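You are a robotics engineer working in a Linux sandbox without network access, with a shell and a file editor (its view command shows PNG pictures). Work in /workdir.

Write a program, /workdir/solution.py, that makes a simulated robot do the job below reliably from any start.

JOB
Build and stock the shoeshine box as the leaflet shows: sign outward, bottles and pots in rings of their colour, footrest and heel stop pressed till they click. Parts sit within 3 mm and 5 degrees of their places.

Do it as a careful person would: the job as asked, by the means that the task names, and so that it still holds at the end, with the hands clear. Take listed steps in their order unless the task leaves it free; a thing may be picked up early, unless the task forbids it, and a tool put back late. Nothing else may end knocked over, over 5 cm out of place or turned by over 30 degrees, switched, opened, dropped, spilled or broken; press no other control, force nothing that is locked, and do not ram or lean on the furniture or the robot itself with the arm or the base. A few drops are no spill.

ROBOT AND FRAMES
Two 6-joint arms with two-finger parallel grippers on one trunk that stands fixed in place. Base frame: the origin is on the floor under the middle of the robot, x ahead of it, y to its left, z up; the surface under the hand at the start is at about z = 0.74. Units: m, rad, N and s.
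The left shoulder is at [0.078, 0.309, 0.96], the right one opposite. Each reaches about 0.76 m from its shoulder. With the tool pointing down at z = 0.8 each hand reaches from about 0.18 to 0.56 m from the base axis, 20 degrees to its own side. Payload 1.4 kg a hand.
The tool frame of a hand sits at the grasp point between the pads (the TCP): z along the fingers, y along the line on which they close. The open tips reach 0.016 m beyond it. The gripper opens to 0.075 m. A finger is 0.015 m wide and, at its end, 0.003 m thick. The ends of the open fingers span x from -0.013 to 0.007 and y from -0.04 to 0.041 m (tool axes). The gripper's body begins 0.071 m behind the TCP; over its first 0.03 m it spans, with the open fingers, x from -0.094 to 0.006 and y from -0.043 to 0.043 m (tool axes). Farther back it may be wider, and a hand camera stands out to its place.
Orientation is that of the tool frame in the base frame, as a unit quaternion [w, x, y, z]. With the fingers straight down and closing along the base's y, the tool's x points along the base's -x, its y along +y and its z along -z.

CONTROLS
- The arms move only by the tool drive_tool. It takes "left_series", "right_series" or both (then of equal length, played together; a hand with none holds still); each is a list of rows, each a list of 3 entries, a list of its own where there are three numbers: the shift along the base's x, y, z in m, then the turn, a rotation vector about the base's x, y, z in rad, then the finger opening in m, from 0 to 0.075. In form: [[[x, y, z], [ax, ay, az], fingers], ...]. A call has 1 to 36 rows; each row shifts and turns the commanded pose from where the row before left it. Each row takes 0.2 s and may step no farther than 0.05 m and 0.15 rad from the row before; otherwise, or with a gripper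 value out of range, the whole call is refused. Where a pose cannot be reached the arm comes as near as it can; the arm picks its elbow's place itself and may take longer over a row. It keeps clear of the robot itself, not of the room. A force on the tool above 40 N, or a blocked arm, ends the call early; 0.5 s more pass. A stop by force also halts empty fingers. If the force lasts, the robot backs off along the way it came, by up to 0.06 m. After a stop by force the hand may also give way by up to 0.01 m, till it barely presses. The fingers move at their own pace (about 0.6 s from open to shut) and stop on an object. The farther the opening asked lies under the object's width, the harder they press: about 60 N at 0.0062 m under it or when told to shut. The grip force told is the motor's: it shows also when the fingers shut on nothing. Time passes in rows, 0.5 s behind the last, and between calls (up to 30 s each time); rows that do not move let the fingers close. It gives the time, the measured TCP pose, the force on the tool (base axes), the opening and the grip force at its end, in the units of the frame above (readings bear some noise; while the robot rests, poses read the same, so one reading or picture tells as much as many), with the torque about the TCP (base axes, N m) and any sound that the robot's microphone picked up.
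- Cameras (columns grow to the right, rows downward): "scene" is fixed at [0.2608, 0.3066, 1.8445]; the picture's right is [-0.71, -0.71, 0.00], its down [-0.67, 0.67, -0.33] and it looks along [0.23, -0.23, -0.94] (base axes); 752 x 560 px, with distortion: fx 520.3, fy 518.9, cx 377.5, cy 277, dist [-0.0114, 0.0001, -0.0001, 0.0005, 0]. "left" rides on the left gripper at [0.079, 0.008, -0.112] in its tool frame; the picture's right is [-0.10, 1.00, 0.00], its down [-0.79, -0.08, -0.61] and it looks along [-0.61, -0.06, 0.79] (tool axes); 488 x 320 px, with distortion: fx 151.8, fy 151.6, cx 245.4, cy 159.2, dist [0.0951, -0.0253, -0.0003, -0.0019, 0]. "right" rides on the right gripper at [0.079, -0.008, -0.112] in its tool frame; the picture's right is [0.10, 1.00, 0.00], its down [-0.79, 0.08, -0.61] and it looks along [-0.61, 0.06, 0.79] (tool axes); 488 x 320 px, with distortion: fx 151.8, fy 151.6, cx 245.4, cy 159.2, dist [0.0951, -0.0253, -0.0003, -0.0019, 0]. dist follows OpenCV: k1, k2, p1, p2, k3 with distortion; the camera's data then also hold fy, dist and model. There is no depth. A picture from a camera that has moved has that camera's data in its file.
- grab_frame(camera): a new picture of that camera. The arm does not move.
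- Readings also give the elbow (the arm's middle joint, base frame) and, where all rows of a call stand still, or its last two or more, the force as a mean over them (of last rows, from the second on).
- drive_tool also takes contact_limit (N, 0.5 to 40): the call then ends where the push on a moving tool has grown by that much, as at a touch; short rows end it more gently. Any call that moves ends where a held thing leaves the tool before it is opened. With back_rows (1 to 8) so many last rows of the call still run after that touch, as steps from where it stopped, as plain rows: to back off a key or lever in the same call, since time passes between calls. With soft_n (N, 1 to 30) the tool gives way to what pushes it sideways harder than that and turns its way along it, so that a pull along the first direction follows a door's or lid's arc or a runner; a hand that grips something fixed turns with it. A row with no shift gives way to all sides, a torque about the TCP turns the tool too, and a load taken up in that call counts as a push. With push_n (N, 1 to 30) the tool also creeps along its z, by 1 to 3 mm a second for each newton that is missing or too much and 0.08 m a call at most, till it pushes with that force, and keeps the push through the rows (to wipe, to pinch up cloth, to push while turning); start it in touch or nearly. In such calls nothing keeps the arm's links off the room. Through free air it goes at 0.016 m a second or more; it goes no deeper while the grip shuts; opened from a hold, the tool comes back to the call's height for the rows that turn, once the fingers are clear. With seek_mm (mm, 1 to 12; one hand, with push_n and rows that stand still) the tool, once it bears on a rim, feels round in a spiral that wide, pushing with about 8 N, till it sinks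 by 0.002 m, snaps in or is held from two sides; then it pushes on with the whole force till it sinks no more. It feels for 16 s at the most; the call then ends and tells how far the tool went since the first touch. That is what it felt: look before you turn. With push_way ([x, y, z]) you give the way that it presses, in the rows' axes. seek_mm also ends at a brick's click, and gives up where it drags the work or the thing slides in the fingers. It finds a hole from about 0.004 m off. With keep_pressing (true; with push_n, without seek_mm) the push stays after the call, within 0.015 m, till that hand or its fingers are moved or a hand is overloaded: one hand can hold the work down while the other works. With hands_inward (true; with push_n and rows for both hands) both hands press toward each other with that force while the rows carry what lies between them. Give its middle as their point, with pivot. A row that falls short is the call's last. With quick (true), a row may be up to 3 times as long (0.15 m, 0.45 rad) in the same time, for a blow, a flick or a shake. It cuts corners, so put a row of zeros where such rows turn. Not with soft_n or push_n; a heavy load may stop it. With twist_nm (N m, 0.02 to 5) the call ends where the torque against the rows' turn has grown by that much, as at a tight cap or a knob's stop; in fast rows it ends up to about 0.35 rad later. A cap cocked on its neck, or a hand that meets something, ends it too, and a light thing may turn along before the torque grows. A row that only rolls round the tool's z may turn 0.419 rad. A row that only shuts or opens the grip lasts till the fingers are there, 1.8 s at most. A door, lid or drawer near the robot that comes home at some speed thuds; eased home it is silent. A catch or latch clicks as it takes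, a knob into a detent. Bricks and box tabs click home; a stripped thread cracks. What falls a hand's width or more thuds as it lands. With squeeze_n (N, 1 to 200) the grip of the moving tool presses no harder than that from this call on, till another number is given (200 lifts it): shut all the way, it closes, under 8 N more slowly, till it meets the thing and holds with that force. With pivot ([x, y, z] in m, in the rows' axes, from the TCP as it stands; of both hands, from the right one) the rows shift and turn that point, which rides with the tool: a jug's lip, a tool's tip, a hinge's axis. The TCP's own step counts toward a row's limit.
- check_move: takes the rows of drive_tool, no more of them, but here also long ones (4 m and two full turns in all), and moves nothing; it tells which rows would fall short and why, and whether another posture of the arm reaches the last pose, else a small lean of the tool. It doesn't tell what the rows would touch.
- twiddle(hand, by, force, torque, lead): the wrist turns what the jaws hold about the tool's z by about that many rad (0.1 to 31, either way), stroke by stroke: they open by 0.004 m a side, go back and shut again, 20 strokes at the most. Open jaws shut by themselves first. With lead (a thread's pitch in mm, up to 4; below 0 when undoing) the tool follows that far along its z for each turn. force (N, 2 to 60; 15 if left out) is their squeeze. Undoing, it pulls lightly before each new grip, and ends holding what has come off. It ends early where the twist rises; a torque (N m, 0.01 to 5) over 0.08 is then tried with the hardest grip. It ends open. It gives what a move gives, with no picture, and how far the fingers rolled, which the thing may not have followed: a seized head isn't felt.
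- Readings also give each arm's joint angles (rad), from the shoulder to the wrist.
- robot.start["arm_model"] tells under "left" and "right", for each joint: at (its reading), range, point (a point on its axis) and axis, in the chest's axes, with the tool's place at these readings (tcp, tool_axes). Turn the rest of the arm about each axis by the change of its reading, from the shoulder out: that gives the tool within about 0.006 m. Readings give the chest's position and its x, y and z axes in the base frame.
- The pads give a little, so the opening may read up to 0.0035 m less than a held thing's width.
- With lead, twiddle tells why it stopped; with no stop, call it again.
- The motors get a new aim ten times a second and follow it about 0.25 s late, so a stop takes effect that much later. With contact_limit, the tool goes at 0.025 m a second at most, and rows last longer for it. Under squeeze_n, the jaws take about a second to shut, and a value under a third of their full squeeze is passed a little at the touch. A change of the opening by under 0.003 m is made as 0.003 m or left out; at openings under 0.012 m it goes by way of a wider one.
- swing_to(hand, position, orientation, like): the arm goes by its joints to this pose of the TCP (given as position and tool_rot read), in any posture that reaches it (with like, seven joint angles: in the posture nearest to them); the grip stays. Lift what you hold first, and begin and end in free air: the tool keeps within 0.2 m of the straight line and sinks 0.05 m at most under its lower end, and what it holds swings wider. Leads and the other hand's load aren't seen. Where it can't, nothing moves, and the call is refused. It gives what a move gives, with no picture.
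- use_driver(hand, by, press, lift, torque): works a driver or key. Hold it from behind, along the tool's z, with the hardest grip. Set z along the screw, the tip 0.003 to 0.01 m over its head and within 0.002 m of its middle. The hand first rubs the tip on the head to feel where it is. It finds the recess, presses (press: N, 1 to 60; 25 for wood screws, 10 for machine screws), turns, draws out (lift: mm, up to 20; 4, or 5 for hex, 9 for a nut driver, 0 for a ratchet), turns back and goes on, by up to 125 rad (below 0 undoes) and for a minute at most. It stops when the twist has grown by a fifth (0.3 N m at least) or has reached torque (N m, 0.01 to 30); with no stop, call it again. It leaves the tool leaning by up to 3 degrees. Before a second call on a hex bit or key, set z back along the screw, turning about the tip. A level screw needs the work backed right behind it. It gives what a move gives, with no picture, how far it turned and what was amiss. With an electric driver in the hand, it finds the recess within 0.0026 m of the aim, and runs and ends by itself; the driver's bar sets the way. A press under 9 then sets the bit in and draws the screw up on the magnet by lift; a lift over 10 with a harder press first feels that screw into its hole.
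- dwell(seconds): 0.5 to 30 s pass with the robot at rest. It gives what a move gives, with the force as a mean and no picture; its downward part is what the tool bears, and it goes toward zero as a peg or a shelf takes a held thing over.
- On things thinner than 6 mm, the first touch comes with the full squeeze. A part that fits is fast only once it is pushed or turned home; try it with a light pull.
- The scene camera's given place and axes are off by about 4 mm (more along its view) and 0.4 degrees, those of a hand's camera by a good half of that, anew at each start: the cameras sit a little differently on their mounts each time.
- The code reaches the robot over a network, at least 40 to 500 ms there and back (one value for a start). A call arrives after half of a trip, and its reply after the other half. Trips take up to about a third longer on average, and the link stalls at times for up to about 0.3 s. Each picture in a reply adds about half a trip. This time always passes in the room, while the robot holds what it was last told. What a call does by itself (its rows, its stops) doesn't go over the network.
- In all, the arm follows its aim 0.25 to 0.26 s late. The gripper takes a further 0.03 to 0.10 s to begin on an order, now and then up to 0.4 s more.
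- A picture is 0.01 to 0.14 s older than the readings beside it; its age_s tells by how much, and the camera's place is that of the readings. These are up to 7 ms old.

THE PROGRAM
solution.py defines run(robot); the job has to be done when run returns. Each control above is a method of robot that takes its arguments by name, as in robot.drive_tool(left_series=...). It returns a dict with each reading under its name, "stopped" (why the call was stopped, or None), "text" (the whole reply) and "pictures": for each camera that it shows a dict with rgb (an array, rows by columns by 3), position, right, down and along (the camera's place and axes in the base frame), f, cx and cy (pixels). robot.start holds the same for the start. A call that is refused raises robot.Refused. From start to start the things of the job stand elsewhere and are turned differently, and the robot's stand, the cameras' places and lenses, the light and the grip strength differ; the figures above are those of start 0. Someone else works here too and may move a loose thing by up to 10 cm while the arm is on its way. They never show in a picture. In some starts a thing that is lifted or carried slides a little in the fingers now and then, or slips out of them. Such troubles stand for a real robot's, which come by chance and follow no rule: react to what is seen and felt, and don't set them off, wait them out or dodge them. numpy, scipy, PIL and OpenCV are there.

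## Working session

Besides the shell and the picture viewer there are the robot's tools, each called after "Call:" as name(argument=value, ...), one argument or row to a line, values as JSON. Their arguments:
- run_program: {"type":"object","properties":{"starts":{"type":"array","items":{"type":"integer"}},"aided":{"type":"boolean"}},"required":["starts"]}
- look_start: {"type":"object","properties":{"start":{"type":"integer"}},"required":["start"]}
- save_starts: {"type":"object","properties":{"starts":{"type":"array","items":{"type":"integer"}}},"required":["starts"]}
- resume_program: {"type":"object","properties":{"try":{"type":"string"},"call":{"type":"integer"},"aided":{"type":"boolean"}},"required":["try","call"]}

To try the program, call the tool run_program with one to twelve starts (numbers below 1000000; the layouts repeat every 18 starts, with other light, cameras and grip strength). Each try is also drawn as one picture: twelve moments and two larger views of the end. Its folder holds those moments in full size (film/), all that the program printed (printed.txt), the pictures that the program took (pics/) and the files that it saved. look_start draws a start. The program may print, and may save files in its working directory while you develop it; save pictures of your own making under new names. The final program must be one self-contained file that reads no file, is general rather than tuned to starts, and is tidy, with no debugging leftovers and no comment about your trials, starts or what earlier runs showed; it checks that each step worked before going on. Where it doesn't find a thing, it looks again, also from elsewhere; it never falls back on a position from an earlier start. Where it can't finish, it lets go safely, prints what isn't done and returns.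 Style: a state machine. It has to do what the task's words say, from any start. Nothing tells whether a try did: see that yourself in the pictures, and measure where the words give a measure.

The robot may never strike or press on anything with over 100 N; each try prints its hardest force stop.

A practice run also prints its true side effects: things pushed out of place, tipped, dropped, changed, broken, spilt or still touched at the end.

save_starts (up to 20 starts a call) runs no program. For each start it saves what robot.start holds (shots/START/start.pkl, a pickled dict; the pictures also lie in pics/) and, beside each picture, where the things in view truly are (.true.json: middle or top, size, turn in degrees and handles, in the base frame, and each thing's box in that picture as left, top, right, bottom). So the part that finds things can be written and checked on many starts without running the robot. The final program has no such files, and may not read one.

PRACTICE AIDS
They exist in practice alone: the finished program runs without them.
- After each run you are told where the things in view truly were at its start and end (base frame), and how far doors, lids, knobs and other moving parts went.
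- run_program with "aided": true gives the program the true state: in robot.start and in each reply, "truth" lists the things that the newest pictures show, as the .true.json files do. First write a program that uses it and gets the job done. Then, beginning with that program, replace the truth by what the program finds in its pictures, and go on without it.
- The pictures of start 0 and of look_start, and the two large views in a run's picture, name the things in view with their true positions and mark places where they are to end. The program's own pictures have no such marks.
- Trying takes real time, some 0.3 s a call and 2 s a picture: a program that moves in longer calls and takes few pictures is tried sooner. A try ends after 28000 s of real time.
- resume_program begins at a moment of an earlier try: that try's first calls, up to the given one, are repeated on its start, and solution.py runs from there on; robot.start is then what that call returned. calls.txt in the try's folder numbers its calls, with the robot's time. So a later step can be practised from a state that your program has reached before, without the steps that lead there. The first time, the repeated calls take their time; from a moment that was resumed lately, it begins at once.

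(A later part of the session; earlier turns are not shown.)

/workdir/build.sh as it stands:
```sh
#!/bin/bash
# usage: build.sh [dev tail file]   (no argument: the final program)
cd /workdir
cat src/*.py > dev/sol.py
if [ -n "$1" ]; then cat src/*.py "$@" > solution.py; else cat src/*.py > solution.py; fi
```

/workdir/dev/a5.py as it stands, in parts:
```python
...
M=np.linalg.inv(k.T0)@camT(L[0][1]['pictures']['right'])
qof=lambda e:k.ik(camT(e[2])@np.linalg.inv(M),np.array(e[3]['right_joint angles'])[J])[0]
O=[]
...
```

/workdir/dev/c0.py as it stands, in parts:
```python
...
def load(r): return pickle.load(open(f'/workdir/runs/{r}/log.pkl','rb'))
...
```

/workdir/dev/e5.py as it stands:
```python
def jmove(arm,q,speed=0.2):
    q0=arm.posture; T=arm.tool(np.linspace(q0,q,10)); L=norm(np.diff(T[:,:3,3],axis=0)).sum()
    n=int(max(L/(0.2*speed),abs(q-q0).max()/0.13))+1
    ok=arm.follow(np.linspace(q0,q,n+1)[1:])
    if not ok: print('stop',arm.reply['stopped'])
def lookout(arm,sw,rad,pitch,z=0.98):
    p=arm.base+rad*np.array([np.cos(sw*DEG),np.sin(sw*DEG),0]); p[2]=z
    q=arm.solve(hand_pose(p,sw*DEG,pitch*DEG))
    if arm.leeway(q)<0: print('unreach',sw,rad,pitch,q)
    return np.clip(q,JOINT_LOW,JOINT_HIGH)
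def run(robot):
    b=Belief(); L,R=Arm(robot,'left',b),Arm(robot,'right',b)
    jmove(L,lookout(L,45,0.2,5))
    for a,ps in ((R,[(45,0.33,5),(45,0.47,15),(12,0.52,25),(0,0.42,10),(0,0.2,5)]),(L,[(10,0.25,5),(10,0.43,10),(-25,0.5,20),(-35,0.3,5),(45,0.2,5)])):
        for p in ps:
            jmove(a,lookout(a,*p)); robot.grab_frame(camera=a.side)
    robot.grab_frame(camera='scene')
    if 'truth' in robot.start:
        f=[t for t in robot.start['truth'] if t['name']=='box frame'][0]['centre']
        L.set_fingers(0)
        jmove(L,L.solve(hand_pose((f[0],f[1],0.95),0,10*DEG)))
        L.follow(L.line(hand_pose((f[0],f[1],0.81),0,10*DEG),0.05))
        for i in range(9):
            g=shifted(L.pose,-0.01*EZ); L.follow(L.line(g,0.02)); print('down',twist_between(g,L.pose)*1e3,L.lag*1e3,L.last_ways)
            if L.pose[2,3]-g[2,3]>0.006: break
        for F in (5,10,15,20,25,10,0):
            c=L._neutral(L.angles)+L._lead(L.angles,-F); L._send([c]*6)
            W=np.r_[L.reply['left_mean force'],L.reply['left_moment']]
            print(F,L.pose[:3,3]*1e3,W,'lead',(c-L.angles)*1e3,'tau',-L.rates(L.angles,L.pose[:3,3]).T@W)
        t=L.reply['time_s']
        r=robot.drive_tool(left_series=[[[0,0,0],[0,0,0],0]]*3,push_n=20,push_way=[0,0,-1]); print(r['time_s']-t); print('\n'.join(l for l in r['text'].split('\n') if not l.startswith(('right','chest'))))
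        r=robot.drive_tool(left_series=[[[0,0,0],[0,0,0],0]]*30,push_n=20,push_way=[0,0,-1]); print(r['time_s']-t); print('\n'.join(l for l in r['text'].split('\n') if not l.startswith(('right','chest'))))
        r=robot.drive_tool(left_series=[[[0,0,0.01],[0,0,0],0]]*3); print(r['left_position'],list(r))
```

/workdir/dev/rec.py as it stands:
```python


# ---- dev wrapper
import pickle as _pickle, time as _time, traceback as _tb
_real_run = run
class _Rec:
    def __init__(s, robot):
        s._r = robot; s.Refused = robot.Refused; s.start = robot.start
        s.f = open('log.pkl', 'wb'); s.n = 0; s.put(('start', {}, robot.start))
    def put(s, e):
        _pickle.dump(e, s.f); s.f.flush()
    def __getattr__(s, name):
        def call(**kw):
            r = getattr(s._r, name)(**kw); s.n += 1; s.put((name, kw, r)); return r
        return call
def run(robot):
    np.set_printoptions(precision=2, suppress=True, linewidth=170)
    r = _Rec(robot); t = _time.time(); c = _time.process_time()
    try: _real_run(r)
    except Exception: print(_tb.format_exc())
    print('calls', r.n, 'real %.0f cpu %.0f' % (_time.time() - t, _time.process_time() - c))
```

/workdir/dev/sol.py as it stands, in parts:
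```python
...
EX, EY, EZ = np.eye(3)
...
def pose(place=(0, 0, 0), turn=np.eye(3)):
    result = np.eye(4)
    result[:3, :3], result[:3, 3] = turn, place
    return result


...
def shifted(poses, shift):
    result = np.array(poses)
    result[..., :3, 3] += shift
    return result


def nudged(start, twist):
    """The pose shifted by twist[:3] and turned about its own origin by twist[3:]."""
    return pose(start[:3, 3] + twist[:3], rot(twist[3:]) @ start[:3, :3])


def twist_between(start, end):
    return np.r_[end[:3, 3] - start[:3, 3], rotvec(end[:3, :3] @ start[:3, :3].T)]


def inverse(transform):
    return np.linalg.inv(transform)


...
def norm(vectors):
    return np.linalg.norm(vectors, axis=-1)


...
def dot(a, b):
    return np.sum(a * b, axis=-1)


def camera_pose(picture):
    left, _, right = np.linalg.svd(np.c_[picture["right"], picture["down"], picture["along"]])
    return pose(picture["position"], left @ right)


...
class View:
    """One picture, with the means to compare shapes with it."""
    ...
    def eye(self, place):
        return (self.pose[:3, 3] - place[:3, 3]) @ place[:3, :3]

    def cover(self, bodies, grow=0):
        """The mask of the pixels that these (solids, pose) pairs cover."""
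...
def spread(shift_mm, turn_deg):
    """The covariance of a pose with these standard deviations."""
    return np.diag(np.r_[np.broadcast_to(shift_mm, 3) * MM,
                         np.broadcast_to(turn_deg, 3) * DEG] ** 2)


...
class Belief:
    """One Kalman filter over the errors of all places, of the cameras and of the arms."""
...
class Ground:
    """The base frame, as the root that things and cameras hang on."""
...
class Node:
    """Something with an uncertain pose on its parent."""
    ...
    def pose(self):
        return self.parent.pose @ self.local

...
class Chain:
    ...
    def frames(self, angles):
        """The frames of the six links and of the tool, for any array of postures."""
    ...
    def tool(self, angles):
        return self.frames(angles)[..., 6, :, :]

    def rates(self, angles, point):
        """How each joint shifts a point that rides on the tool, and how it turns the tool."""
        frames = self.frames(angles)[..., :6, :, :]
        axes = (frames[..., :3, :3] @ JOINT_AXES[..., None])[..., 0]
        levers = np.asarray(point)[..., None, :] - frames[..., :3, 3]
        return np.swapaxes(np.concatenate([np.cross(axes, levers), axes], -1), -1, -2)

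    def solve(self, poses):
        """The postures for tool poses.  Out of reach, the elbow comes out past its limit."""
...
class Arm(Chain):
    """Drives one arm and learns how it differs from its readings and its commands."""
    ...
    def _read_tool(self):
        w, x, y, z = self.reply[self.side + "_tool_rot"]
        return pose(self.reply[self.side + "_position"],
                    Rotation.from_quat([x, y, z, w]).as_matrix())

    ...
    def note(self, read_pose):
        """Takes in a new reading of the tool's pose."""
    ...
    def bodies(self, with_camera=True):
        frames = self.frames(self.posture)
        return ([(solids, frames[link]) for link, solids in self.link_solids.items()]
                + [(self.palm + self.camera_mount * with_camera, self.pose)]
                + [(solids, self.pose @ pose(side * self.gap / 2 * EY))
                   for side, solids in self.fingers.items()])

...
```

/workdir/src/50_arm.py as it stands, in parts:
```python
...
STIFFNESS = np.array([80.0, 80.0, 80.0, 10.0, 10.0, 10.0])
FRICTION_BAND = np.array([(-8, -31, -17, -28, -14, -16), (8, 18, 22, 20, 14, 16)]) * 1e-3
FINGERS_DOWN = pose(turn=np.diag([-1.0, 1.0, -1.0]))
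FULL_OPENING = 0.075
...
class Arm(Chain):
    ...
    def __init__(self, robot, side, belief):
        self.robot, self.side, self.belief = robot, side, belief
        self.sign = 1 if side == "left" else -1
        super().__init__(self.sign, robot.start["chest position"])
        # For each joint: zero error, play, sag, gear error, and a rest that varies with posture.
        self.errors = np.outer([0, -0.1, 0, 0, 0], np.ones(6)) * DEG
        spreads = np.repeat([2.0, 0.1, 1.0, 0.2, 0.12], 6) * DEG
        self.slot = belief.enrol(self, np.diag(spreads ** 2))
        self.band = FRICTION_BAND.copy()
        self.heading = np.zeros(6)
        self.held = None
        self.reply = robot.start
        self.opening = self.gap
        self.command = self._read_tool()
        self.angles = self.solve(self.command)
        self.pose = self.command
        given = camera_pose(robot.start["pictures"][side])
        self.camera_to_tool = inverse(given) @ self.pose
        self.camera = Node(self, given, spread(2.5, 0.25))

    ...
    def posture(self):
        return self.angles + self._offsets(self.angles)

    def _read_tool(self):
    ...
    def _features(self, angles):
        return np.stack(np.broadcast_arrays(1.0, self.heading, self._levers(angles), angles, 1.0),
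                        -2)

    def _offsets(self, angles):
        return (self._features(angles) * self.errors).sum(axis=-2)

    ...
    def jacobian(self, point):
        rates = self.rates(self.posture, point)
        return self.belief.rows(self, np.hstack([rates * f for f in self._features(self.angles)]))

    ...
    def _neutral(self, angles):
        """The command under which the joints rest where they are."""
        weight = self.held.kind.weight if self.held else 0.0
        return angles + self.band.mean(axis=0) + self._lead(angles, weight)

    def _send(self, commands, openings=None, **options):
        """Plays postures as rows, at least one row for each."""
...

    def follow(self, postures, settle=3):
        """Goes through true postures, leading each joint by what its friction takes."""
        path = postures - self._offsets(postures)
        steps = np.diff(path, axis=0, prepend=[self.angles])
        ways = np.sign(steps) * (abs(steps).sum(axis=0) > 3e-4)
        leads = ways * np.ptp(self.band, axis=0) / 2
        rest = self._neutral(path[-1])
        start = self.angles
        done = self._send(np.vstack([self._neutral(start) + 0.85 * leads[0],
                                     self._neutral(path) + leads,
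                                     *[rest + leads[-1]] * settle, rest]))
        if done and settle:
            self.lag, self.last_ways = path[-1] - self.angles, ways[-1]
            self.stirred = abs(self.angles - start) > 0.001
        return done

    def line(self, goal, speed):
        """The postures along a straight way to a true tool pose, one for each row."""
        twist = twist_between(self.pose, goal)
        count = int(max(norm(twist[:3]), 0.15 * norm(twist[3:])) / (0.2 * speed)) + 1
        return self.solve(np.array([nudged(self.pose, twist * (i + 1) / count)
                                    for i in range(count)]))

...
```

```bash
cd /workdir; head -12 runs/006_start0/printed.txt; cat > dev/u.py <<'EOF'
import pickle, numpy as np, cv2, json, sys, time
np.set_printoptions(precision=2,suppress=True,linewidth=170)
def rlog(r):
    out=[]
    with open(f'/workdir/runs/{r}/log.pkl','rb') as f:
        while True:
            try: out.append(pickle.load(f))
            except Exception: return out
def wr(n,im): cv2.imwrite(f'/workdir/v/{n}.png',np.ascontiguousarray(np.clip(im,0,255).astype(np.uint8)[...,::-1]))
def tile(ims,cols):
    h=max(i.shape[0] for i in ims);w=max(i.shape[1] for i in ims);rows=(len(ims)+cols-1)//cols
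    M=np.zeros((rows*h,cols*w,3),np.uint8)
    for k,i in enumerate(ims): M[k//cols*h:k//cols*h+i.shape[0],k%cols*w:k%cols*w+i.shape[1]]=i
    return M
class Stub:
    def __init__(s,start): s.start=start
EOF
cat > dev/t2.py <<'EOF'
from u import *
from sol import *
L=rlog('006_start0'); r=Stub(L[0][2]); b=Belief(); g=Ground(b); A={h:Arm(r,h,b) for h in('left','right')}
cams={h:a.camera for h,a in A.items()}; cams['scene']=Node(g,camera_pose(r.start['pictures']['scene']),spread(4,.4))
ims=[]
for n,kw,rep in L[1:]:
    if n=='drive_tool':
        for a in A.values(): a.reply=rep; a.note(a._read_tool())
    else:
        c=kw['camera']; p=rep['pictures'][c]; v=View(p,cams[c]); im=p['rgb'].copy()
        m=v.cover([x for h,a in A.items() for x in a.bodies(h!=c)]).astype(np.uint8)
        im[cv2.morphologyEx(m,cv2.MORPH_GRADIENT,np.ones((2,2)))>0]=(0,255,0)
        ims.append(im[::-1,::-1] if c!='scene' else cv2.resize(im,(430,320),interpolation=cv2.INTER_AREA))
wr('a',tile(ims,3))
EOF
cd dev; python3 t2.py; sed -i "s/if 'truth' in robot.start:/if 0:/" e5.py; cd ..; ./build.sh dev/e5.py dev/rec.py
```

```text
down [  0.85  -0.83   4.1   -5.69 -10.07  -1.05] [ 1.65 12.79 -5.73  4.54  0.33  0.83] [ 0.  1.  1. -1.  0.  0.]
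down [  0.5   -0.45   3.86  -6.05 -11.78   1.61] [  1.09  16.28 -12.63   9.73  -0.98  -2.45] [ 0.  1.  1. -1.  0.  0.]
down [  0.06  -0.27   3.46  -5.74 -11.68  -1.24] [  1.12  17.13 -16.08  12.32  -0.57   1.52] [ 0.  1.  1. -1.  0.  0.]
down [ 0.1   0.44  4.04 -5.82 -9.08  1.43] [ -2.91  16.44 -14.02   7.73   1.48  -0.83] [ 0.  1.  1. -1.  0.  0.]
down [-0.08  0.06  3.32 -4.19 -7.91 -0.14] [  0.08  14.02 -11.76   6.64  -0.36   0.34] [ 0.  1.  1. -1.  0.  0.]
down [-0.57  0.3   3.8  -4.23 -8.05 -0.14] [  0.26  17.05 -15.26   7.31  -0.49   0.17] [ 0.  1.  1. -1.  0.  0.]
down [-3.49  1.79  5.79  3.79  6.13  0.2 ] [  1.    19.17  -8.98 -17.43  -0.82  -1.23] [ 0.  1.  1. -1.  0.  0.]
down [ 0.01  0.1   9.69 -1.02 -0.34 -0.1 ] [ -1.17  20.72   6.08 -25.73   1.99   1.01] [ 0.  1.  1. -1.  0.  0.]
5 [442.52  79.05 770.92] [ 1.96 -1.57  5.14  0.08  0.07  0.03] lead [-0.13 20.75 16.27  1.3   1.94 -0.42] tau [ 0.14  2.54  2.01  0.57  0.06 -0.09]
10 [442.17  79.51 770.12] [ 2.07 -1.95  7.61  0.08  0.09 -0.02] lead [ 0.12 44.8  28.85 11.86  4.89 -3.23] tau [ 0.31  3.61  2.66  0.66  0.14 -0.06]
15 [441.73  79.92 768.87] [ 1.94 -2.21 13.39  0.07  0.1   0.01] lead [-0.85 68.63 49.16 11.15 10.27 -1.16] tau [ 0.41  6.04  3.98  0.72  0.24 -0.11]
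20 [441.03  80.1  768.29] [ 1.97 -1.75 17.83  0.09  0.1   0.02] lead [ 1.08 99.5  54.18 24.2  13.29 -1.26] tau [ 0.21  7.85  4.9   0.71  0.18 -0.1 ]
```

View /workdir/v/a.png

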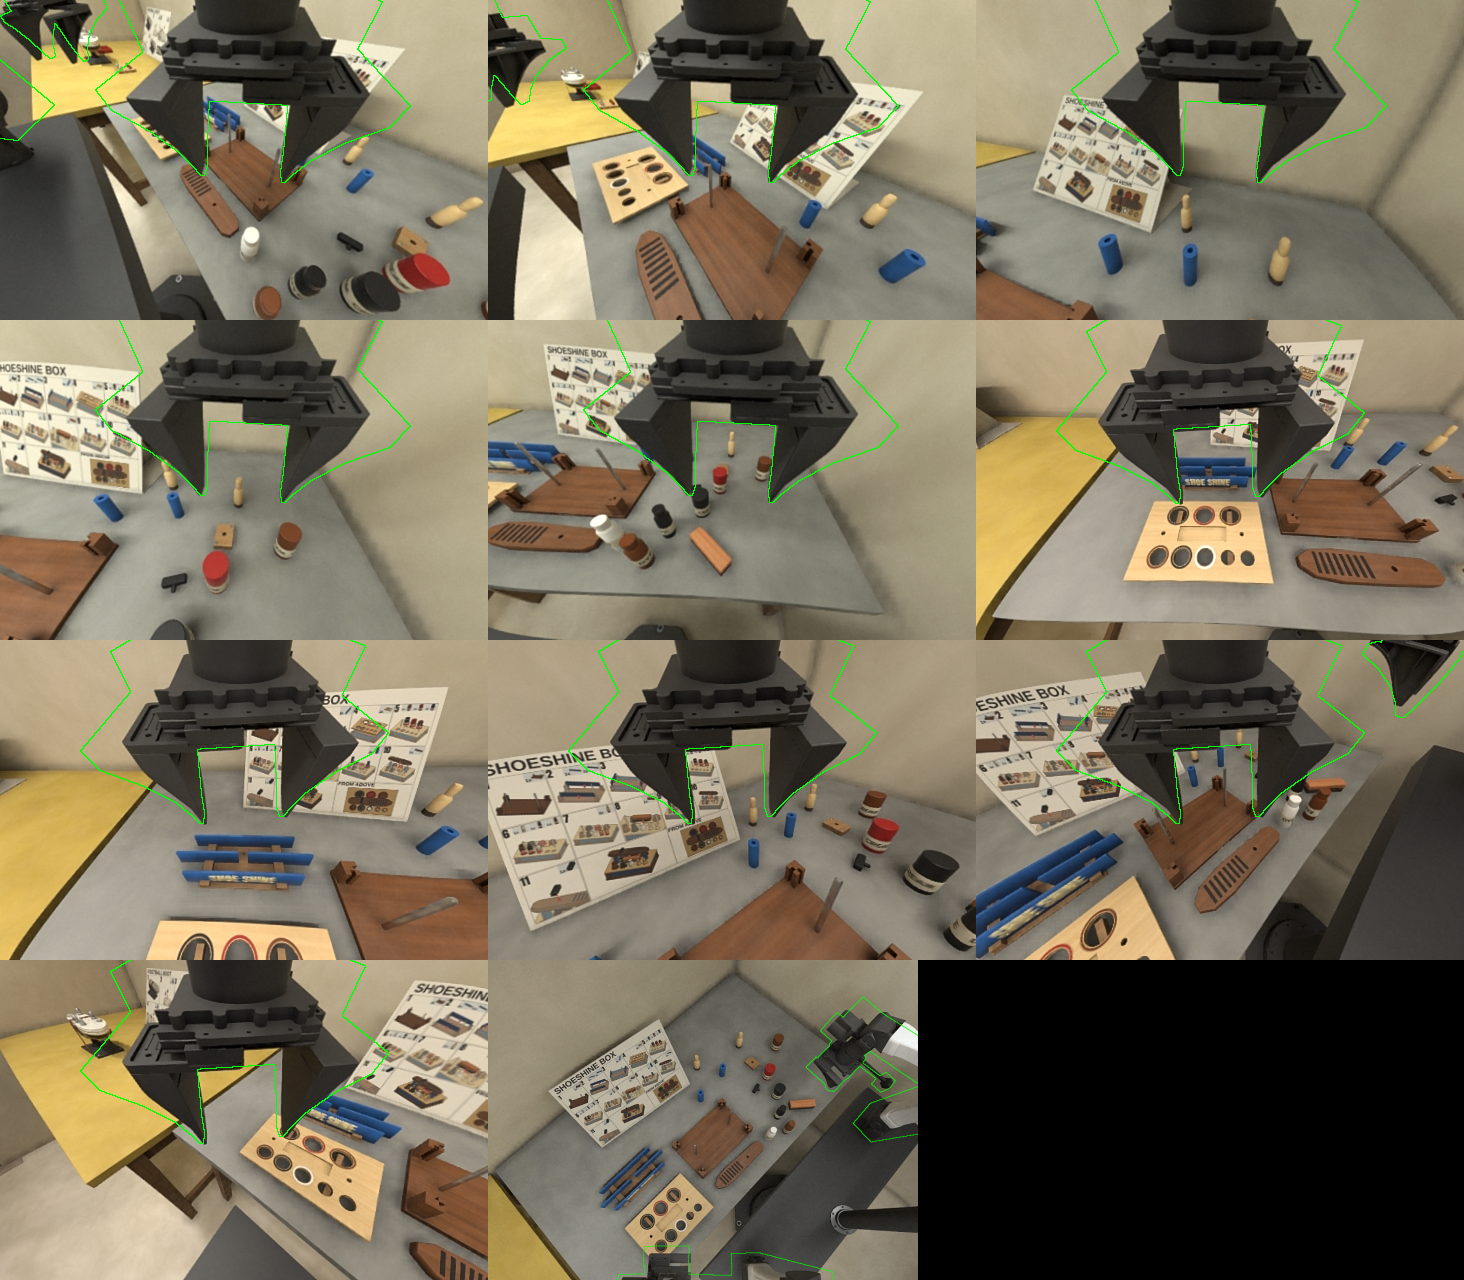

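```bash
cd /workdir/dev; cat >> u.py <<'EOF'
def moves(L,S):
    """yields (side, chain, q0, cmds, q1, kw, reply) of each drive call"""
    r=Stub(L[0][2]); b=S.Belief(); A={h:S.Arm(r,h,b) for h in('left','right')}
    for n,kw,rep in L[1:]:
        if n!='drive_tool': continue
        for h,a in A.items():
            q0=a.angles; a.reply=rep; a.angles=a.solve(a._read_tool())
            if h+'_series' in kw:
                C=[a.command]
                for row in kw[h+'_series']: C.append(S.nudged(C[-1],np.r_[row[0],row[1]]))
                a.command=a._read_tool() if rep['stopped'] else C[-1]
                yield h,a,q0,a.solve(np.array(C)),a.angles,kw,rep
EOF
cat > t3.py <<'EOF'
from u import *
import sol as S
np.set_printoptions(precision=0,suppress=True,linewidth=170,formatter={'float':lambda x:'%4.0f'%x})
t=0
for h,a,q0,C,q1,kw,rep in moves(rlog(sys.argv[1]),S):
    W=np.r_[rep.get(h+'_mean force',rep[h+'_wrist_force']),rep[h+'_moment']]
    tau=-a.rates(q1,a.tool(q1)[:3,3]).T@W
    print(h[0],'%2d %.1f'%(len(C)-1,rep['time_s']-t),'q',q1[1:4]*100,'dq',(q1-q0)*1e3,'edge',(C[-2]-q1)*1e3,'end',(C[-1]-q1)*1e3,'tau',(tau/S.STIFFNESS*1e3)[:3]); t=rep['time_s']
EOF
python3 t3.py 006_start0 | cut -c1-190 | head -24; grep -c . ../runs/006_start0/calls.txt; python3 - <<'EOF'
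from u import *
L=rlog('006_start0')
s=set()
for n,kw,rep in L[1:]:
    for l in rep['text'].split('\n'):
        if not l.startswith(('left_','right_','chest','time_s','left joints','right joints')): s.add(l[:200])
print(s)
EOF
```

```text
l 13 3.3 q [ -20   42  -32] dq [ 307 -312  363 -165  -12  464] edge [   8  -17   17  -25  -18   14] end [   0    7   -3   -1   -4   -2] tau [   1    1   -6]
r 13 3.5 q [  31  -11  -29] dq [ 340  200 -224  -65  -17  442] edge [   9   20  -22  -17  -16   13] end [   1   -4   -2    7   -2   -3] tau [  -1    1   -0]
r 12 3.8 q [  80  -90  -17] dq [   2  494 -784  120    1   -5] edge [   9   30  -25   19  -18  -12] end [   1    5   -5   -5   -4    4] tau [  -4   -8  -12]
r 13 4.1 q [  86  -98  -34] dq [-581   53  -76 -173  -10   -0] edge [  -3   28  -12  -15   -7   17] end [   5    3    7    9    7    1] tau [   7   12   14]
r  9 3.2 q [  63  -58  -22] dq [-211 -225  395  127    3    6] edge [  -5  -37   15   20   18   11] end [   3  -12   -4   -4    4   -5] tau [  -2   -1    2]
r 13 4.0 q [ -20   41  -31] dq [  -0 -836  991  -96    4   -4] edge [  11  -17   25  -26   16  -14] end [   3    7    5   -2    2    2] tau [   1   -2   -7]
l 10 3.5 q [  -0   25  -33] dq [-616  198 -170  -19  -12   -4] edge [  -2   21  -20  -25   -8    5] end [   6   -3   -1   -1    6    5] tau [  -2    0    2]
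l 13 4.0 q [  67  -66  -19] dq [   4  673 -911  145    4    5] edge [   7   32  -34   32   16   13] end [  -1    7  -14    8    2   -3] tau [   3   -2   -4]
l 13 4.1 q [  86  -99  -24] dq [-615  185 -329  -50    0    1] edge [  -3   57  -65   12   18   -1] end [   5   33  -46   36    4   -1] tau [  -1   -9  -16]
l 13 4.1 q [  19    4  -32] dq [-171 -667 1031  -80    6   -5] edge [  -9  -24   13  -21   13  -12] end [  -1    0   -6    3   -1    4] tau [  -0   -6   -8]
l 16 4.6 q [ -20   41  -31] dq [1394 -393  377    8    4   11] edge [   9  -16   22   17  -18    6] end [   1    8    3   -7   -4  -10] tau [  -1    0   -6]
l  1 2.7 q [ -20   41  -31] dq [  -0    3   -2    2   -1   -2] edge [   2    6    5   -8   -3   -8] end [   0   -9    5   -6    1    2] tau [   0   -2   -2]
l 18 4.5 q [  73  -66  -23] dq [-1292  936 -1074   77   79  494] edge [  -3   28  -21   23   16   16] end [   5    4   -1   -1    2    0] tau [  -1    5    0]
l 20 4.9 q [  80  -20  -75] dq [   3   65  457 -515    1    5] edge [   6   31    8  -25   16   12] end [  -2    6  -12   -1    2   -4] tau [   2   -2   -2]
l  8 2.4 q [  80  -18  -78] dq [  -2    2   21  -35   -0   -1] edge [   2   31   16  -23    0    1] end [   2    6   -3    1    0    1] tau [   1    4    3]
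l  8 2.5 q [  80  -16  -82] dq [  -1   -1   27  -40    1    2] edge [   1   34    9  -18   -1   -2] end [   1   10  -10    6   -1   -2] tau [  -3    2   -3]
l  8 2.5 q [  80  -13  -86] dq [  -1   -1   29  -42    1   -2] edge [   1   35    6  -16   -1    2] end [   1   11  -14    8   -1    2] tau [  -2   -0    1]
l  8 2.5 q [  80  -10  -90] dq [   3    1   26  -37   -1    1] edge [  -3   34    8  -20    1   -1] end [  -3   10  -12    4    1   -1] tau [   3   -3  -10]
l  8 2.5 q [  81   -8  -94] dq [  -0    4   23  -36    0   -0] edge [   0   32   10  -21   -0    0] end [   0    8   -9    3   -0    0] tau [  -4    0   -2]
l  8 2.5 q [  81   -5  -97] dq [  -0    2   25  -36    0   -0] edge [   0   35    7  -21   -0    0] end [   0   11  -13    3   -0    0] tau [   1    1   -2]
l  8 2.4 q [  81   -4  -98] dq [  -1    1   18  -11    1    1] edge [   1   37   13  -45   -1   -1] end [   1   13   -6  -21   -1   -1] tau [   1   15    6]
l  8 2.5 q [  81   -3  -99] dq [   1   -0    2   -2   -2   -1] edge [  -1   39   28  -54    2    1] end [  -1   14    9  -30    2    1] tau [   4   33   16]
l  6 2.1 q [  81   -3  -98] dq [   0   -1    1    1    2   -0] edge [  -0   21   16    1    2   -0] end [  -0   21   16    1    2   -0] tau [   2   32   25]
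l  6 2.1 q [  81   -3  -99] dq [  -0    1    2   -3    2    2] edge [   0   45   29   12    5   -3] end [   0   45   29   12    5   -3] tau [   4   45   33]
43
{'taken'}
```

```bash
cd /workdir; python3 - <<'EOF'
p='src/50_arm.py'; s=open(p).read()
s=s.replace("FRICTION_BAND = np.array([(-8, -31, -17, -28, -14, -16), (8, 18, 22, 20, 14, 16)]) * 1e-3\n",
"FRICTION_LEAD = np.array([7.0, 25.0, 20.0, 22.0, 15.0, 14.0]) * 1e-3\nLEAST_STEP = np.array([0.3, 0.4, 0.5, 1.0, 1.0, 1.5]) * 1e-3\n")
s=s.replace("""        self.band = FRICTION_BAND.copy()
""","""        # For each joint: middle and half width of the commands under which friction holds it.
        self.band = np.c_[np.zeros(6), FRICTION_LEAD]
        self.band_doubt = np.zeros((6, 2, 2))
""")
s=s.replace("angles + self.band.mean(axis=0) +","angles + self.band[:, 0] +")
a=s.index("    def follow(");b=s.index("    def line(")
s=s[:a]+'''    def _learn_band(self, lag, ways, travel):
        self.band_doubt += np.diag([6e-3, 2e-3]) ** 2 * min(1, norm(travel) / 0.5 + 0.02)
        lag = lag + 1e-3 * ways * (ways * travel < 0.3 * ways * (travel + lag))
        slopes = np.c_[abs(ways), ways]
        cross = dot(self.band_doubt, slopes[:, None])
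        gain = cross / (dot(cross, slopes) + 1e-6)[:, None]
        self.band_doubt -= gain[:, :, None] * cross[:, None]
        self.band += gain * np.clip(lag, -0.02, 0.02)[:, None]
        self.band[:, 1] = np.clip(self.band[:, 1], 0.5 * FRICTION_LEAD, 1.7 * FRICTION_LEAD)

    def follow(self, postures, free=True):
        """Goes through true postures, leading each joint by what its friction takes."""
        start, path = self.angles, postures - self._offsets(postures)
        steps = np.diff(path, axis=0, prepend=[start])
        ways = np.sign(steps) * (abs(steps).sum(axis=0) > LEAST_STEP)
        leads, rest = ways * self.band[:, 1], self._neutral(path[-1])
        done = self._send(np.vstack([self._neutral(start) + 0.85 * leads[0],
                                     self._neutral(path) + leads, *[rest + leads[-1]] * 3, rest]))
        if done and free:
            self._learn_band(path[-1] - self.angles, ways[-1], self.angles - start)
        return done

'''+s[b:]
s=s.replace('''        return self.angles + self._offsets(self.angles)
''','''        return self.angles + self._offsets(self.angles + self.errors[0])
''').replace("for f in self._features(self.angles)]","for f in self._features(self.posture)]")
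open(p,'w').write(s)
EOF
cat > dev/e6.py <<'EOF'

def run(robot):
    b=Belief(); L=Arm(robot,'left',b); rng=np.random.default_rng(0)
    def go(g,name,n=3,sp=0.03):
        out=[]
        for i in range(n):
            L.follow(L.line(g,sp)); t=twist_between(g,L.pose); out.append('%.1f/%.0f'%(norm(t[:3])*1e3,norm(t[3:])*1e3))
        print(name,*out,np.round(L.band.T*1e3).astype(int).tolist())
    for p in [(0,0.3,0,0.88),(-20,0.48,15,0.93),(10,0.5,15,0.85)]:
        q=lookout(L,*p); jmove(L,q); g=L.tool(q); go(g,'at %.2f'%q[2])
        for k in range(2):
            g=nudged(g,np.r_[rng.normal(size=3)*1.2e-3,rng.normal(size=3)*0.008]); go(g,' small',2)
        for dz in (-0.006,-0.006,0.012):
            g=shifted(g,dz*EZ); go(g,' dz%+.0f'%(dz*1e3),2)
    for e in (-0.95,-1.0,-1.05,-1.1,-1.15,-1.2):
        q=np.array([0.2,0.85+(-e-0.95)/2,e,-0.35+(-e-0.95)/2,0,0]); jmove(L,q) 
        r=robot.dwell(seconds=4); W=np.r_[r['left_mean force'] if 'left_mean force' in r else r['left_wrist_force'],r['left_moment']]
        tau=-L.rates(L.angles,L.pose[:3,3]).T@W/STIFFNESS
        print(e,'err',twist_between(L.tool(q),L.pose)[:3]*1e3,'lead',(L.solve(L.command)-L.angles)[:4]*1e3,'tau',tau[:3]*1e3,[l for l in L.reply['text'].split('\n') if not l.startswith(('left_','right','chest','time','left joints'))])
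        L.band[:,0]=0; L.band[:,1]=FRICTION_LEAD
    q=lookout(L,0,0.3,0,0.88); jmove(L,q); go(L.tool(q),'back')
EOF
./build.sh dev/e5.py dev/e6.py dev/rec.py
```

```text
(no output)
```

Call:
run_program(
  starts=[18],
  aided=true,
)

```text
start 18: the program ran to its end; ended at 134 s after 58 calls; force stops 0; side effects: none; picture: runs/007_start18/film.png
truly, at the start (base frame, m): box frame middle [0.447, 0.077, 0.811], turned -91.0 degrees; sign panel middle [0.505, 0.385, 0.765], turned -90.0 degrees; long panel middle [0.585, 0.385, 0.765], turned -90.0 degrees; end panel middle [0.545, 0.46, 0.765], turned -90.0 degrees; end panel middle [0.545, 0.31, 0.765], turned -90.0 degrees; brown dye bottle middle [0.271, -0.144, 0.787], turned 157.0 degrees; black dye bottle middle [0.331, -0.167, 0.787], turned -107.0 degrees; white dye bottle middle [0.302, -0.08, 0.787], turned -134.0 degrees; round dauber middle [0.652, -0.294, 0.788], turned -134.0 degrees; round dauber middle [0.704, -0.097, 0.788], turned -81.0 degrees; black cream pot middle [0.392, -0.232, 0.777], turned -29.0 degrees; red cream pot middle [0.473, -0.27, 0.777], turned 34.0 degrees; brown cream pot middle [0.537, -0.399, 0.777], turned 5.0 degrees; well deck middle [0.355, 0.385, 0.76], turned -90.0 degrees; buffing brush middle [0.293, -0.266, 0.755], turned -131.0 degrees; pillar middle [0.594, -0.008, 0.775], turned -72.0 degrees
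truly, at the end (base frame, m): box frame middle [0.447, 0.077, 0.811], turned -91.0 degrees; sign panel middle [0.505, 0.385, 0.765], turned -90.0 degrees; long panel middle [0.585, 0.385, 0.765], turned -90.0 degrees; end panel middle [0.545, 0.46, 0.765], turned -90.0 degrees; end panel middle [0.545, 0.31, 0.765], turned -90.0 degrees; brown dye bottle middle [0.271, -0.144, 0.787], turned 157.0 degrees; black dye bottle middle [0.331, -0.167, 0.787], turned -107.0 degrees; white dye bottle middle [0.302, -0.08, 0.787], turned -134.0 degrees; round dauber middle [0.652, -0.294, 0.788], turned -134.0 degrees; round dauber middle [0.704, -0.097, 0.788], turned -81.0 degrees; black cream pot middle [0.392, -0.232, 0.777], turned -29.0 degrees; red cream pot middle [0.473, -0.27, 0.777], turned 34.0 degrees; brown cream pot middle [0.537, -0.399, 0.777], turned 5.0 degrees; well deck middle [0.355, 0.385, 0.76], turned -90.0 degrees; buffing brush middle [0.293, -0.266, 0.755], turned -131.0 degrees; pillar middle [0.594, -0.008, 0.775], turned -72.0 degrees
at 0.26 3.7/11 1.6/4 1.6/4 [[0, -6, 1, 0, -3, -4], [7, 22, 14, 21, 15, 14]]
 small 0.9/4 0.8/4 [[1, -4, -1, -1, -3, -2], [7, 22, 15, 21, 15, 15]]
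 small 1.2/5 0.8/4 [[2, 0, -1, 1, -1, -1], [7, 23, 15, 20, 14, 15]]
 dz-6 0.5/4 0.4/2 [[2, -1, -2, 0, 2, -1], [7, 23, 15, 20, 16, 15]]
 dz-6 0.9/4 0.9/4 [[2, -3, -3, -3, 0, -1], [7, 23, 15, 21, 16, 15]]
 dz+12 3.2/5 1.1/4 [[2, -10, -1, -1, 1, -1], [6, 25, 14, 22, 15, 15]]
at -0.68 2.3/8 4.6/14 2.1/6 [[1, -7, -3, 1, 1, 2], [6, 28, 12, 19, 16, 15]]
 small 1.2/9 1.1/2 [[-1, -15, 5, -6, -1, 2], [6, 29, 15, 21, 17, 15]]
 small 0.8/7 2.5/7 [[-1, -9, 0, -6, 1, 2], [6, 28, 17, 21, 18, 15]]
 dz-6 2.9/11 2.8/10 [[-1, -6, 0, 1, 0, 0], [6, 29, 17, 22, 18, 16]]
 dz-6 1.3/3 0.5/1 [[-1, -2, -1, 1, 0, 0], [6, 30, 16, 21, 18, 16]]
 dz+12 1.7/6 2.8/8 [[-1, -9, 1, -4, 0, 0], [6, 32, 15, 21, 18, 16]]
at -0.57 1.5/3 1.2/1 1.2/3 [[-3, -2, -11, 10, -3, 1], [4, 35, 13, 18, 19, 16]]
 small 2.0/4 1.9/4 [[2, -1, -13, 7, -2, 1], [5, 36, 12, 18, 18, 16]]
 small 2.4/6 1.8/3 [[2, -6, 4, -2, 0, 0], [5, 37, 14, 19, 19, 15]]
 dz-6 2.4/5 3.7/7 [[4, -4, 2, -6, -4, 0], [5, 37, 14, 20, 20, 15]]
 dz-6 1.5/3 1.4/2 [[3, -3, -9, 6, -2, 0], [5, 38, 14, 21, 19, 15]]
 dz+12 2.0/4 2.3/7 [[3, 4, -16, 12, -2, 0], [5, 37, 16, 21, 19, 15]]
-0.95 err [-2.16 -0.46 -1.97] lead [ 1.75 -3.36 -6.84 -4.48] tau [  1.2   -9.13 -10.69] []
-1.0 err [-0.05 -0.17  4.47] lead [ 0.65  6.69 -2.67  2.38] tau [0.43 2.81 2.43] []
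-1.05 err [ 1.47 -0.15  5.44] lead [  0.83  19.78 -19.65  19.9 ] tau [ -1.27  -9.56 -14.61] []
-1.1 err [1.92 0.38 2.27] lead [ 0.33 -4.11 14.79 -0.44] tau [ 0.38  8.37 11.81] []
-1.15 err [1.86 0.39 5.36] lead [ -0.87  17.58 -16.52  19.16] tau [  0.93  -9.3  -14.41] []
-1.2 err [-3.95 -0.92 -8.41] lead [  1.33  18.9  -66.52  20.77] tau [-0.27 -8.93 -8.62] []
back 1.0/1 0.8/2 0.6/0 [[1, -6, -4, 2, 3, 0], [6, 26, 17, 21, 15, 14]]
calls 58 real 81 cpu 0
```

```bash
cd /workdir; head -12 runs/007_start18/printed.txt
```

```text
at 0.26 3.7/11 1.6/4 1.6/4 [[0, -6, 1, 0, -3, -4], [7, 22, 14, 21, 15, 14]]
 small 0.9/4 0.8/4 [[1, -4, -1, -1, -3, -2], [7, 22, 15, 21, 15, 15]]
 small 1.2/5 0.8/4 [[2, 0, -1, 1, -1, -1], [7, 23, 15, 20, 14, 15]]
 dz-6 0.5/4 0.4/2 [[2, -1, -2, 0, 2, -1], [7, 23, 15, 20, 16, 15]]
 dz-6 0.9/4 0.9/4 [[2, -3, -3, -3, 0, -1], [7, 23, 15, 21, 16, 15]]
 dz+12 3.2/5 1.1/4 [[2, -10, -1, -1, 1, -1], [6, 25, 14, 22, 15, 15]]
at -0.68 2.3/8 4.6/14 2.1/6 [[1, -7, -3, 1, 1, 2], [6, 28, 12, 19, 16, 15]]
 small 1.2/9 1.1/2 [[-1, -15, 5, -6, -1, 2], [6, 29, 15, 21, 17, 15]]
 small 0.8/7 2.5/7 [[-1, -9, 0, -6, 1, 2], [6, 28, 17, 21, 18, 15]]
 dz-6 2.9/11 2.8/10 [[-1, -6, 0, 1, 0, 0], [6, 29, 17, 22, 18, 16]]
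 dz-6 1.3/3 0.5/1 [[-1, -2, -1, 1, 0, 0], [6, 30, 16, 21, 18, 16]]
 dz+12 1.7/6 2.8/8 [[-1, -9, 1, -4, 0, 0], [6, 32, 15, 21, 18, 16]]
```

```bash
cd /workdir/dev; python3 t3.py 007_start18 | sed -n '15,42p' | cut -c3-10,28-190
```

```text
13 3.3 q dq [-358  450 -944  225    8    5] edge [  -3   27  -16   22   17   13] end [   2    3   -2    0    1   -2] tau [   0    7    6]
 7 2.0 q dq [  -2   24   -7    8    2    0] edge [  -5   19   -9   15   17   14] end [   0   -7    5   -6    1   -1] tau [  -4   14   19]
 6 2.0 q dq [  -1   -3   14   -7   -1   -1] edge [  -6  -35   10  -25    2    2] end [  -0  -10   -4   -4    2    2] tau [  -3   12   15]
 6 1.8 q dq [  -2   -7   -1  -13   -0   -0] edge [  -5  -35  -14  -16    2   17] end [   1   -7   -4    5    2    2] tau [   3   -4    3]
 6 1.9 q dq [   1  -15   31   -7   -1    1] edge [  -0  -46   26  -32  -17   17] end [  -0  -19   14  -13   -1    3] tau [   2    0    4]
 6 1.8 q dq [   0  -12   21  -18   -3    0] edge [  -6  -44   19  -26  -17    4] end [  -0  -15    4   -5   -1    4] tau [   4    3    6]
 6 1.9 q dq [  -2   -1    0   -0    7    3] edge [  -7  -44    4   -6   20   17] end [  -1  -16    4   -6    3    2] tau [  -4    9   14]
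 6 1.9 q dq [  -1  -10    6   -3    8    1] edge [  -7  -35  -16   -2   18   -0] end [  -1   -6   -2   -2    0   -0] tau [   1    2    3]
 7 2.0 q dq [  -1    4   22  -28    1    0] edge [  -1   21   17  -21  -19  -15] end [  -1   -7    0   -0   -1   -1] tau [   5   -0   -1]
 6 1.9 q dq [   1    1   -2    2   -3   -3] edge [  -2   24    2   22  -18  -16] end [  -2   -4    2    2    0    0] tau [   1   -6   -8]
 7 2.0 q dq [  -1   -2   29  -21    1    1] edge [  -0   29   15  -20   -2   -2] end [  -0   -1   -1    1   -2   -2] tau [  -5   -7  -12]
 6 1.9 q dq [   0    4   -2    2   -1   -2] edge [  -1   28  -17   -1   -0  -16] end [  -1   -2   -0   -1   -0    0] tau [   1   -8  -18]
 7 2.0 q dq [   0   10  -60   56   -1   -0] edge [  -1   24  -12   16    0   -1] end [  -1   -6    4   -5    0   -1] tau [   2   10   19]
 6 1.9 q dq [  -0    1    5   -2    1    0] edge [  -1  -41   16  -25   -2   -1] end [  -1  -11   -0   -5   -2   -1] tau [  -3   -3   -3]
12 3.0 q dq [ 533  122   83 -213   -7   -3] edge [  -1   37   -8   -7  -20  -15] end [  -7    5  -23   14   -2    2] tau [  -0   -2   -1]
 6 1.9 q dq [  -8   17  -27   19   -2    0] edge [  -6   33  -25   28  -22    1] end [  -1   -0  -12    9   -3    1] tau [  -1  -15  -19]
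 6 1.8 q dq [   0   -1   -1    0   -2    2] edge [   1  -36  -12   10  -21   -1] end [  -2   -2  -12   10   -3   -1] tau [   4  -17  -22]
 6 1.9 q dq [   1   -1   -3   -0   -1   -1] edge [   2  -38    2   10   -2    1] end [  -2   -3   -9   10   -2    1] tau [  -1  -15  -13]
 6 1.8 q dq [   1   -2    5   -4   -8    1] edge [   4   36   -1   -6  -20    2] end [   0    1  -14   11   -1    2] tau [   3  -13  -22]
 6 1.9 q dq [   0    3   -6    4    2   -0] edge [   7   34   -7  -12   16    2] end [   3   -2   -7    5   -3    2] tau [   4  -10  -10]
 6 1.8 q dq [   1   -2    1   -2    3    7] edge [   8  -40   12  -17   19   14] end [   3   -4   -1    2    1   -2] tau [  -2    7   19]
 6 2.0 q dq [   2   -1    2    1    4   -2] edge [   6  -44   21  -23   20    2] end [   2   -7    8   -4    1    2] tau [   3    1    2]
 7 2.0 q dq [  -1    3   18  -15    5    2] edge [   3   -9   29  -33   17   -1] end [   3   -9   15  -14   -2   -1] tau [   6    8   15]
 6 1.9 q dq [  -0   -4   25  -21    0    0] edge [   8  -41   14  -24  -23   -1] end [   3   -3   -1   -4   -4   -1] tau [  -3   -3    1]
 6 1.8 q dq [   1    2   17  -27   -5   -0] edge [   8   36    4  -13  -21   -0] end [   3   -1  -11    7   -2   -0] tau [   5    6    2]
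 6 1.9 q dq [  -0    5  -10    8    0    0] edge [   4   35  -24   27   -3   -1] end [   4   -3  -10    8   -3   -1] tau [  -1   -9  -13]
 8 2.2 q dq [   1  -15  -28   45    0    1] edge [   8  -33  -34   31   -3   -2] end [   3    5  -20   10   -3   -2] tau [   4   -6   -5]
 6 1.9 q dq [  -1    1  -12    1    1   -2] edge [   4   41  -32   33   -4    0] end [   4    5  -16   12   -4    0] tau [   1  -16  -23]
```

```bash
cd /workdir; cat > dev/e6.py <<'EOF'

def run(robot):
    b=Belief(); L=Arm(robot,'left',b)
    q=lookout(L,10,0.47,15,0.87); jmove(L,q)
    def series(name,dq,pre,n,wig=0):
        dq=np.array(dq)*1e-3
        c=L.angles+np.sign(dq)*FRICTION_LEAD*1.4+pre*dq; L._send([c]*4); out=[];fs=[]
        for i in range(n):
            a=L.angles; c=c+dq; w=np.array([wig,0,0,0,0,0])*1e-3
            L._send([c+w,c-w,c+w,c-w,c,c]); out.append((L.angles-a)@dq/(dq@dq)); fs.append(L.reply['left_wrist_force'][2])
        print(name,np.round(out,1),np.round(fs))
    series('radial',(0,1.5,-3,1.5,0,0),8,12)
    series('radial wig',(0,1.5,-3,1.5,0,0),8,12,4)
    series('swing',(0.7,0,0,0,0,0),8,10)
    series('shoulder',(0,-0.7,0,0,0,0),8,10)
    series('roll',(0,0,0,0,0,3),8,10)
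    c=L.angles
    for d in [(0,0,0),(0,10,0),(0,-10,0),(0,0,0),(15,0,0),(-15,0,0),(0,0,0),(0,0,15),(0,0,-15),(0,0,0)]:
        L._send([c+np.r_[0,d,0,0]*1e-3]*10); print(d,(L.angles-c)[1:4]*1e3,L.reply['left_mean force'],L.reply['left_wrist_force'],L.reply['left_moment'])
    print(L.rates(L.angles,L.pose[:3,3])[:3,1:4])
EOF
./build.sh dev/e5.py dev/e6.py dev/rec.py
```

```text
(no output)
```

Call:
run_program(
  starts=[18],
  aided=true,
)

```text
start 18: the program ran to its end; ended at 138 s after 70 calls; force stops 0; side effects: none; picture: runs/008_start18/film.png
truly, at the start (base frame, m): box frame middle [0.447, 0.077, 0.811], turned -91.0 degrees; sign panel middle [0.505, 0.385, 0.765], turned -90.0 degrees; long panel middle [0.585, 0.385, 0.765], turned -90.0 degrees; end panel middle [0.545, 0.46, 0.765], turned -90.0 degrees; end panel middle [0.545, 0.31, 0.765], turned -90.0 degrees; brown dye bottle middle [0.271, -0.144, 0.787], turned 157.0 degrees; black dye bottle middle [0.331, -0.167, 0.787], turned -107.0 degrees; white dye bottle middle [0.302, -0.08, 0.787], turned -134.0 degrees; round dauber middle [0.652, -0.294, 0.788], turned -134.0 degrees; round dauber middle [0.704, -0.097, 0.788], turned -81.0 degrees; black cream pot middle [0.392, -0.232, 0.777], turned -29.0 degrees; red cream pot middle [0.473, -0.27, 0.777], turned 34.0 degrees; brown cream pot middle [0.537, -0.399, 0.777], turned 5.0 degrees; well deck middle [0.355, 0.385, 0.76], turned -90.0 degrees; buffing brush middle [0.293, -0.266, 0.755], turned -131.0 degrees; pillar middle [0.594, -0.008, 0.775], turned -72.0 degrees
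truly, at the end (base frame, m): box frame middle [0.447, 0.077, 0.811], turned -91.0 degrees; sign panel middle [0.505, 0.385, 0.765], turned -90.0 degrees; long panel middle [0.585, 0.385, 0.765], turned -90.0 degrees; end panel middle [0.545, 0.46, 0.765], turned -90.0 degrees; end panel middle [0.545, 0.31, 0.765], turned -90.0 degrees; brown dye bottle middle [0.271, -0.144, 0.787], turned 157.0 degrees; black dye bottle middle [0.331, -0.167, 0.787], turned -107.0 degrees; white dye bottle middle [0.302, -0.08, 0.787], turned -134.0 degrees; round dauber middle [0.652, -0.294, 0.788], turned -134.0 degrees; round dauber middle [0.704, -0.097, 0.788], turned -81.0 degrees; black cream pot middle [0.392, -0.232, 0.777], turned -29.0 degrees; red cream pot middle [0.473, -0.27, 0.777], turned 34.0 degrees; brown cream pot middle [0.537, -0.399, 0.777], turned 5.0 degrees; well deck middle [0.355, 0.385, 0.76], turned -90.0 degrees; buffing brush middle [0.293, -0.266, 0.755], turned -131.0 degrees; pillar middle [0.594, -0.008, 0.775], turned -72.0 degrees
radial [ 0.4  2.5  0.8  0.3  0.5  1.6  2.1  0.3 -0.9  1.5  2.4  0.7] [-2. -0. -1. -2. -2. -0. -1. -1. -1. -0. -1. -1.]
radial wig [ 2.4  0.7  1.6  0.3  2.   1.7 -0.6  0.2  4.1  1.5  0.7  0.9] [ 0. -2. -0. -2. -1. -1. -0. -1. -0. -1. -0. -1.]
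swing [0.3 0.6 1.1 0.7 0.6 0.8 0.4 0.6 0.7 0.4] [-1. -1.  0. -0. -0. -1. -0. -0. -0. -1.]
shoulder [ 2.3  0.5  2.9 -2.2  4.  -0.9 -0.7  2.9 -0.7  0.9] [-2. -3. -0. -1. -1. -2. -0. -1. -2. -1.]
roll [ 0.1  0.   1.1  0.   3.  -0.5  0.   4.2  0.   0. ] [ 0. -0.  0. -0.  0. -0.  0.  1.  0. -0.]
(0, 0, 0) [ 0.41 -0.72  0.32] [-0.52, -0.03, -0.29] [-0.1, -0.5, -0.9] [-0.02, -0.01, 0.0]
(0, 10, 0) [-0.83  2.27 -1.44] [2.88, 0.41, 0.97] [2.2, 0.8, 0.9] [-0.03, 0.0, 0.01]
(0, -10, 0) [-2.01  3.29 -3.27] [-3.19, -0.74, -1.05] [-3.8, -0.8, -1.1] [0.0, 0.01, -0.01]
(0, 0, 0) [-2.16  3.97 -3.78] [-0.28, 0.08, 0.08] [0.2, 0.7, 0.9] [0.01, 0.03, 0.02]
(15, 0, 0) [-0.26  2.44 -2.31] [-2.19, -0.33, 0.2] [-2.6, -1.3, 0.7] [0.0, -0.04, 0.03]
(-15, 0, 0) [-2.94  4.15 -3.31] [3.21, 0.77, 0.03] [3.3, 1.5, -0.3] [-0.03, 0.04, 0.02]
(0, 0, 0) [-3.09  6.4  -5.29] [0.73, -0.05, 0.2] [0.6, 0.1, 0.2] [-0.01, 0.02, -0.03]
(0, 0, 15) [-0.99  2.94 -1.96] [-0.49, -0.05, -0.36] [-1.1, -0.1, -0.2] [0.04, -0.05, 0.01]
(0, 0, -15) [-1.93  4.75 -4.79] [0.99, 0.27, 0.4] [1.1, -1.4, 1.0] [-0.03, 0.06, 0.0]
(0, 0, 0) [-0.18  1.5  -1.33] [0.37, 0.07, 0.08] [0.3, 1.3, 0.4] [0.01, -0.02, 0.0]
[[-0.08 -0.26 -0.24]
 [-0.02 -0.05 -0.05]
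 [-0.46 -0.27 -0.02]]
calls 70 real 86 cpu 0
```

```bash
cd /workdir; head -3 runs/008_start18/printed.txt
```

```text
radial [ 0.4  2.5  0.8  0.3  0.5  1.6  2.1  0.3 -0.9  1.5  2.4  0.7] [-2. -0. -1. -2. -2. -0. -1. -1. -1. -0. -1. -1.]
radial wig [ 2.4  0.7  1.6  0.3  2.   1.7 -0.6  0.2  4.1  1.5  0.7  0.9] [ 0. -2. -0. -2. -1. -1. -0. -1. -0. -1. -0. -1.]
swing [0.3 0.6 1.1 0.7 0.6 0.8 0.4 0.6 0.7 0.4] [-1. -1.  0. -0. -0. -1. -0. -0. -0. -1.]
```

```bash
cd /workdir/dev; cat > t4.py <<'EOF'
from u import *
from sol import *
import sol as S
res=[];cam=[]
for run in ('006_start0','007_start18'):
  L=rlog(run)
  for h,a,q0,C,q1,kw,rep in moves(L,S):
    j=np.array(rep[h+'_joint angles'])[[0,1,3,4,5,6]]
    qj=(j-np.pi/2*np.array([0,0,1,1,1,0]))*[-a.sign,1,1,1,a.sign,a.sign]
    F=a.frames(q1); J=a.rates(q1,F[6,:3,3]); Je=a.rates(q1,F[2,:3,3])[:3]*[1,1,0,0,0,0]
    A=np.r_[J,Je,np.eye(6)]; y=np.r_[np.zeros(6),rep[h+'_elbow']-F[2,:3,3],qj-q1]; w=1/np.repeat([1e-4,1e-3,1e-4,1e-3,1e-3],3)
    d=np.linalg.lstsq(A*w[:,None],y*w,rcond=None)[0]; res.append(y-A@d)
    i=[k for k,e in enumerate(L) if e[2] is rep][0]
    if i+1<len(L) and L[i+1][0]=='grab_frame' and h=='left':
        T=inverse(a.tool(q1+d))@camera_pose(L[i+1][2]['pictures'][h]); cam.append(T)
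res=np.array(res)*1e3; print(res.mean(0)); print(res.std(0))
for T in cam: print(twist_between(cam[0],T)*1e3)
EOF
python3 t4.py
```

```text
[-0.01  0.01  0.02 -0.11 -0.02  0.08 -0.01 -0.01 -0.01  0.03  0.19  0.15 -0.22 -0.05 -0.08]
[0.05 0.07 0.07 0.75 0.7  0.52 0.21 0.2  0.25 0.59 0.96 0.94 0.77 0.72 0.48]
[0. 0. 0. 0. 0. 0.]
[ 0.02 -0.01 -0.29 -0.02 -0.6   0.97]
[ 0.06  0.01 -0.18  1.23 -0.64 -0.54]
[-0.02 -0.66  0.08  1.32 -1.97  0.88]
[-0.36  0.56  0.23  0.34  2.23  1.59]
```

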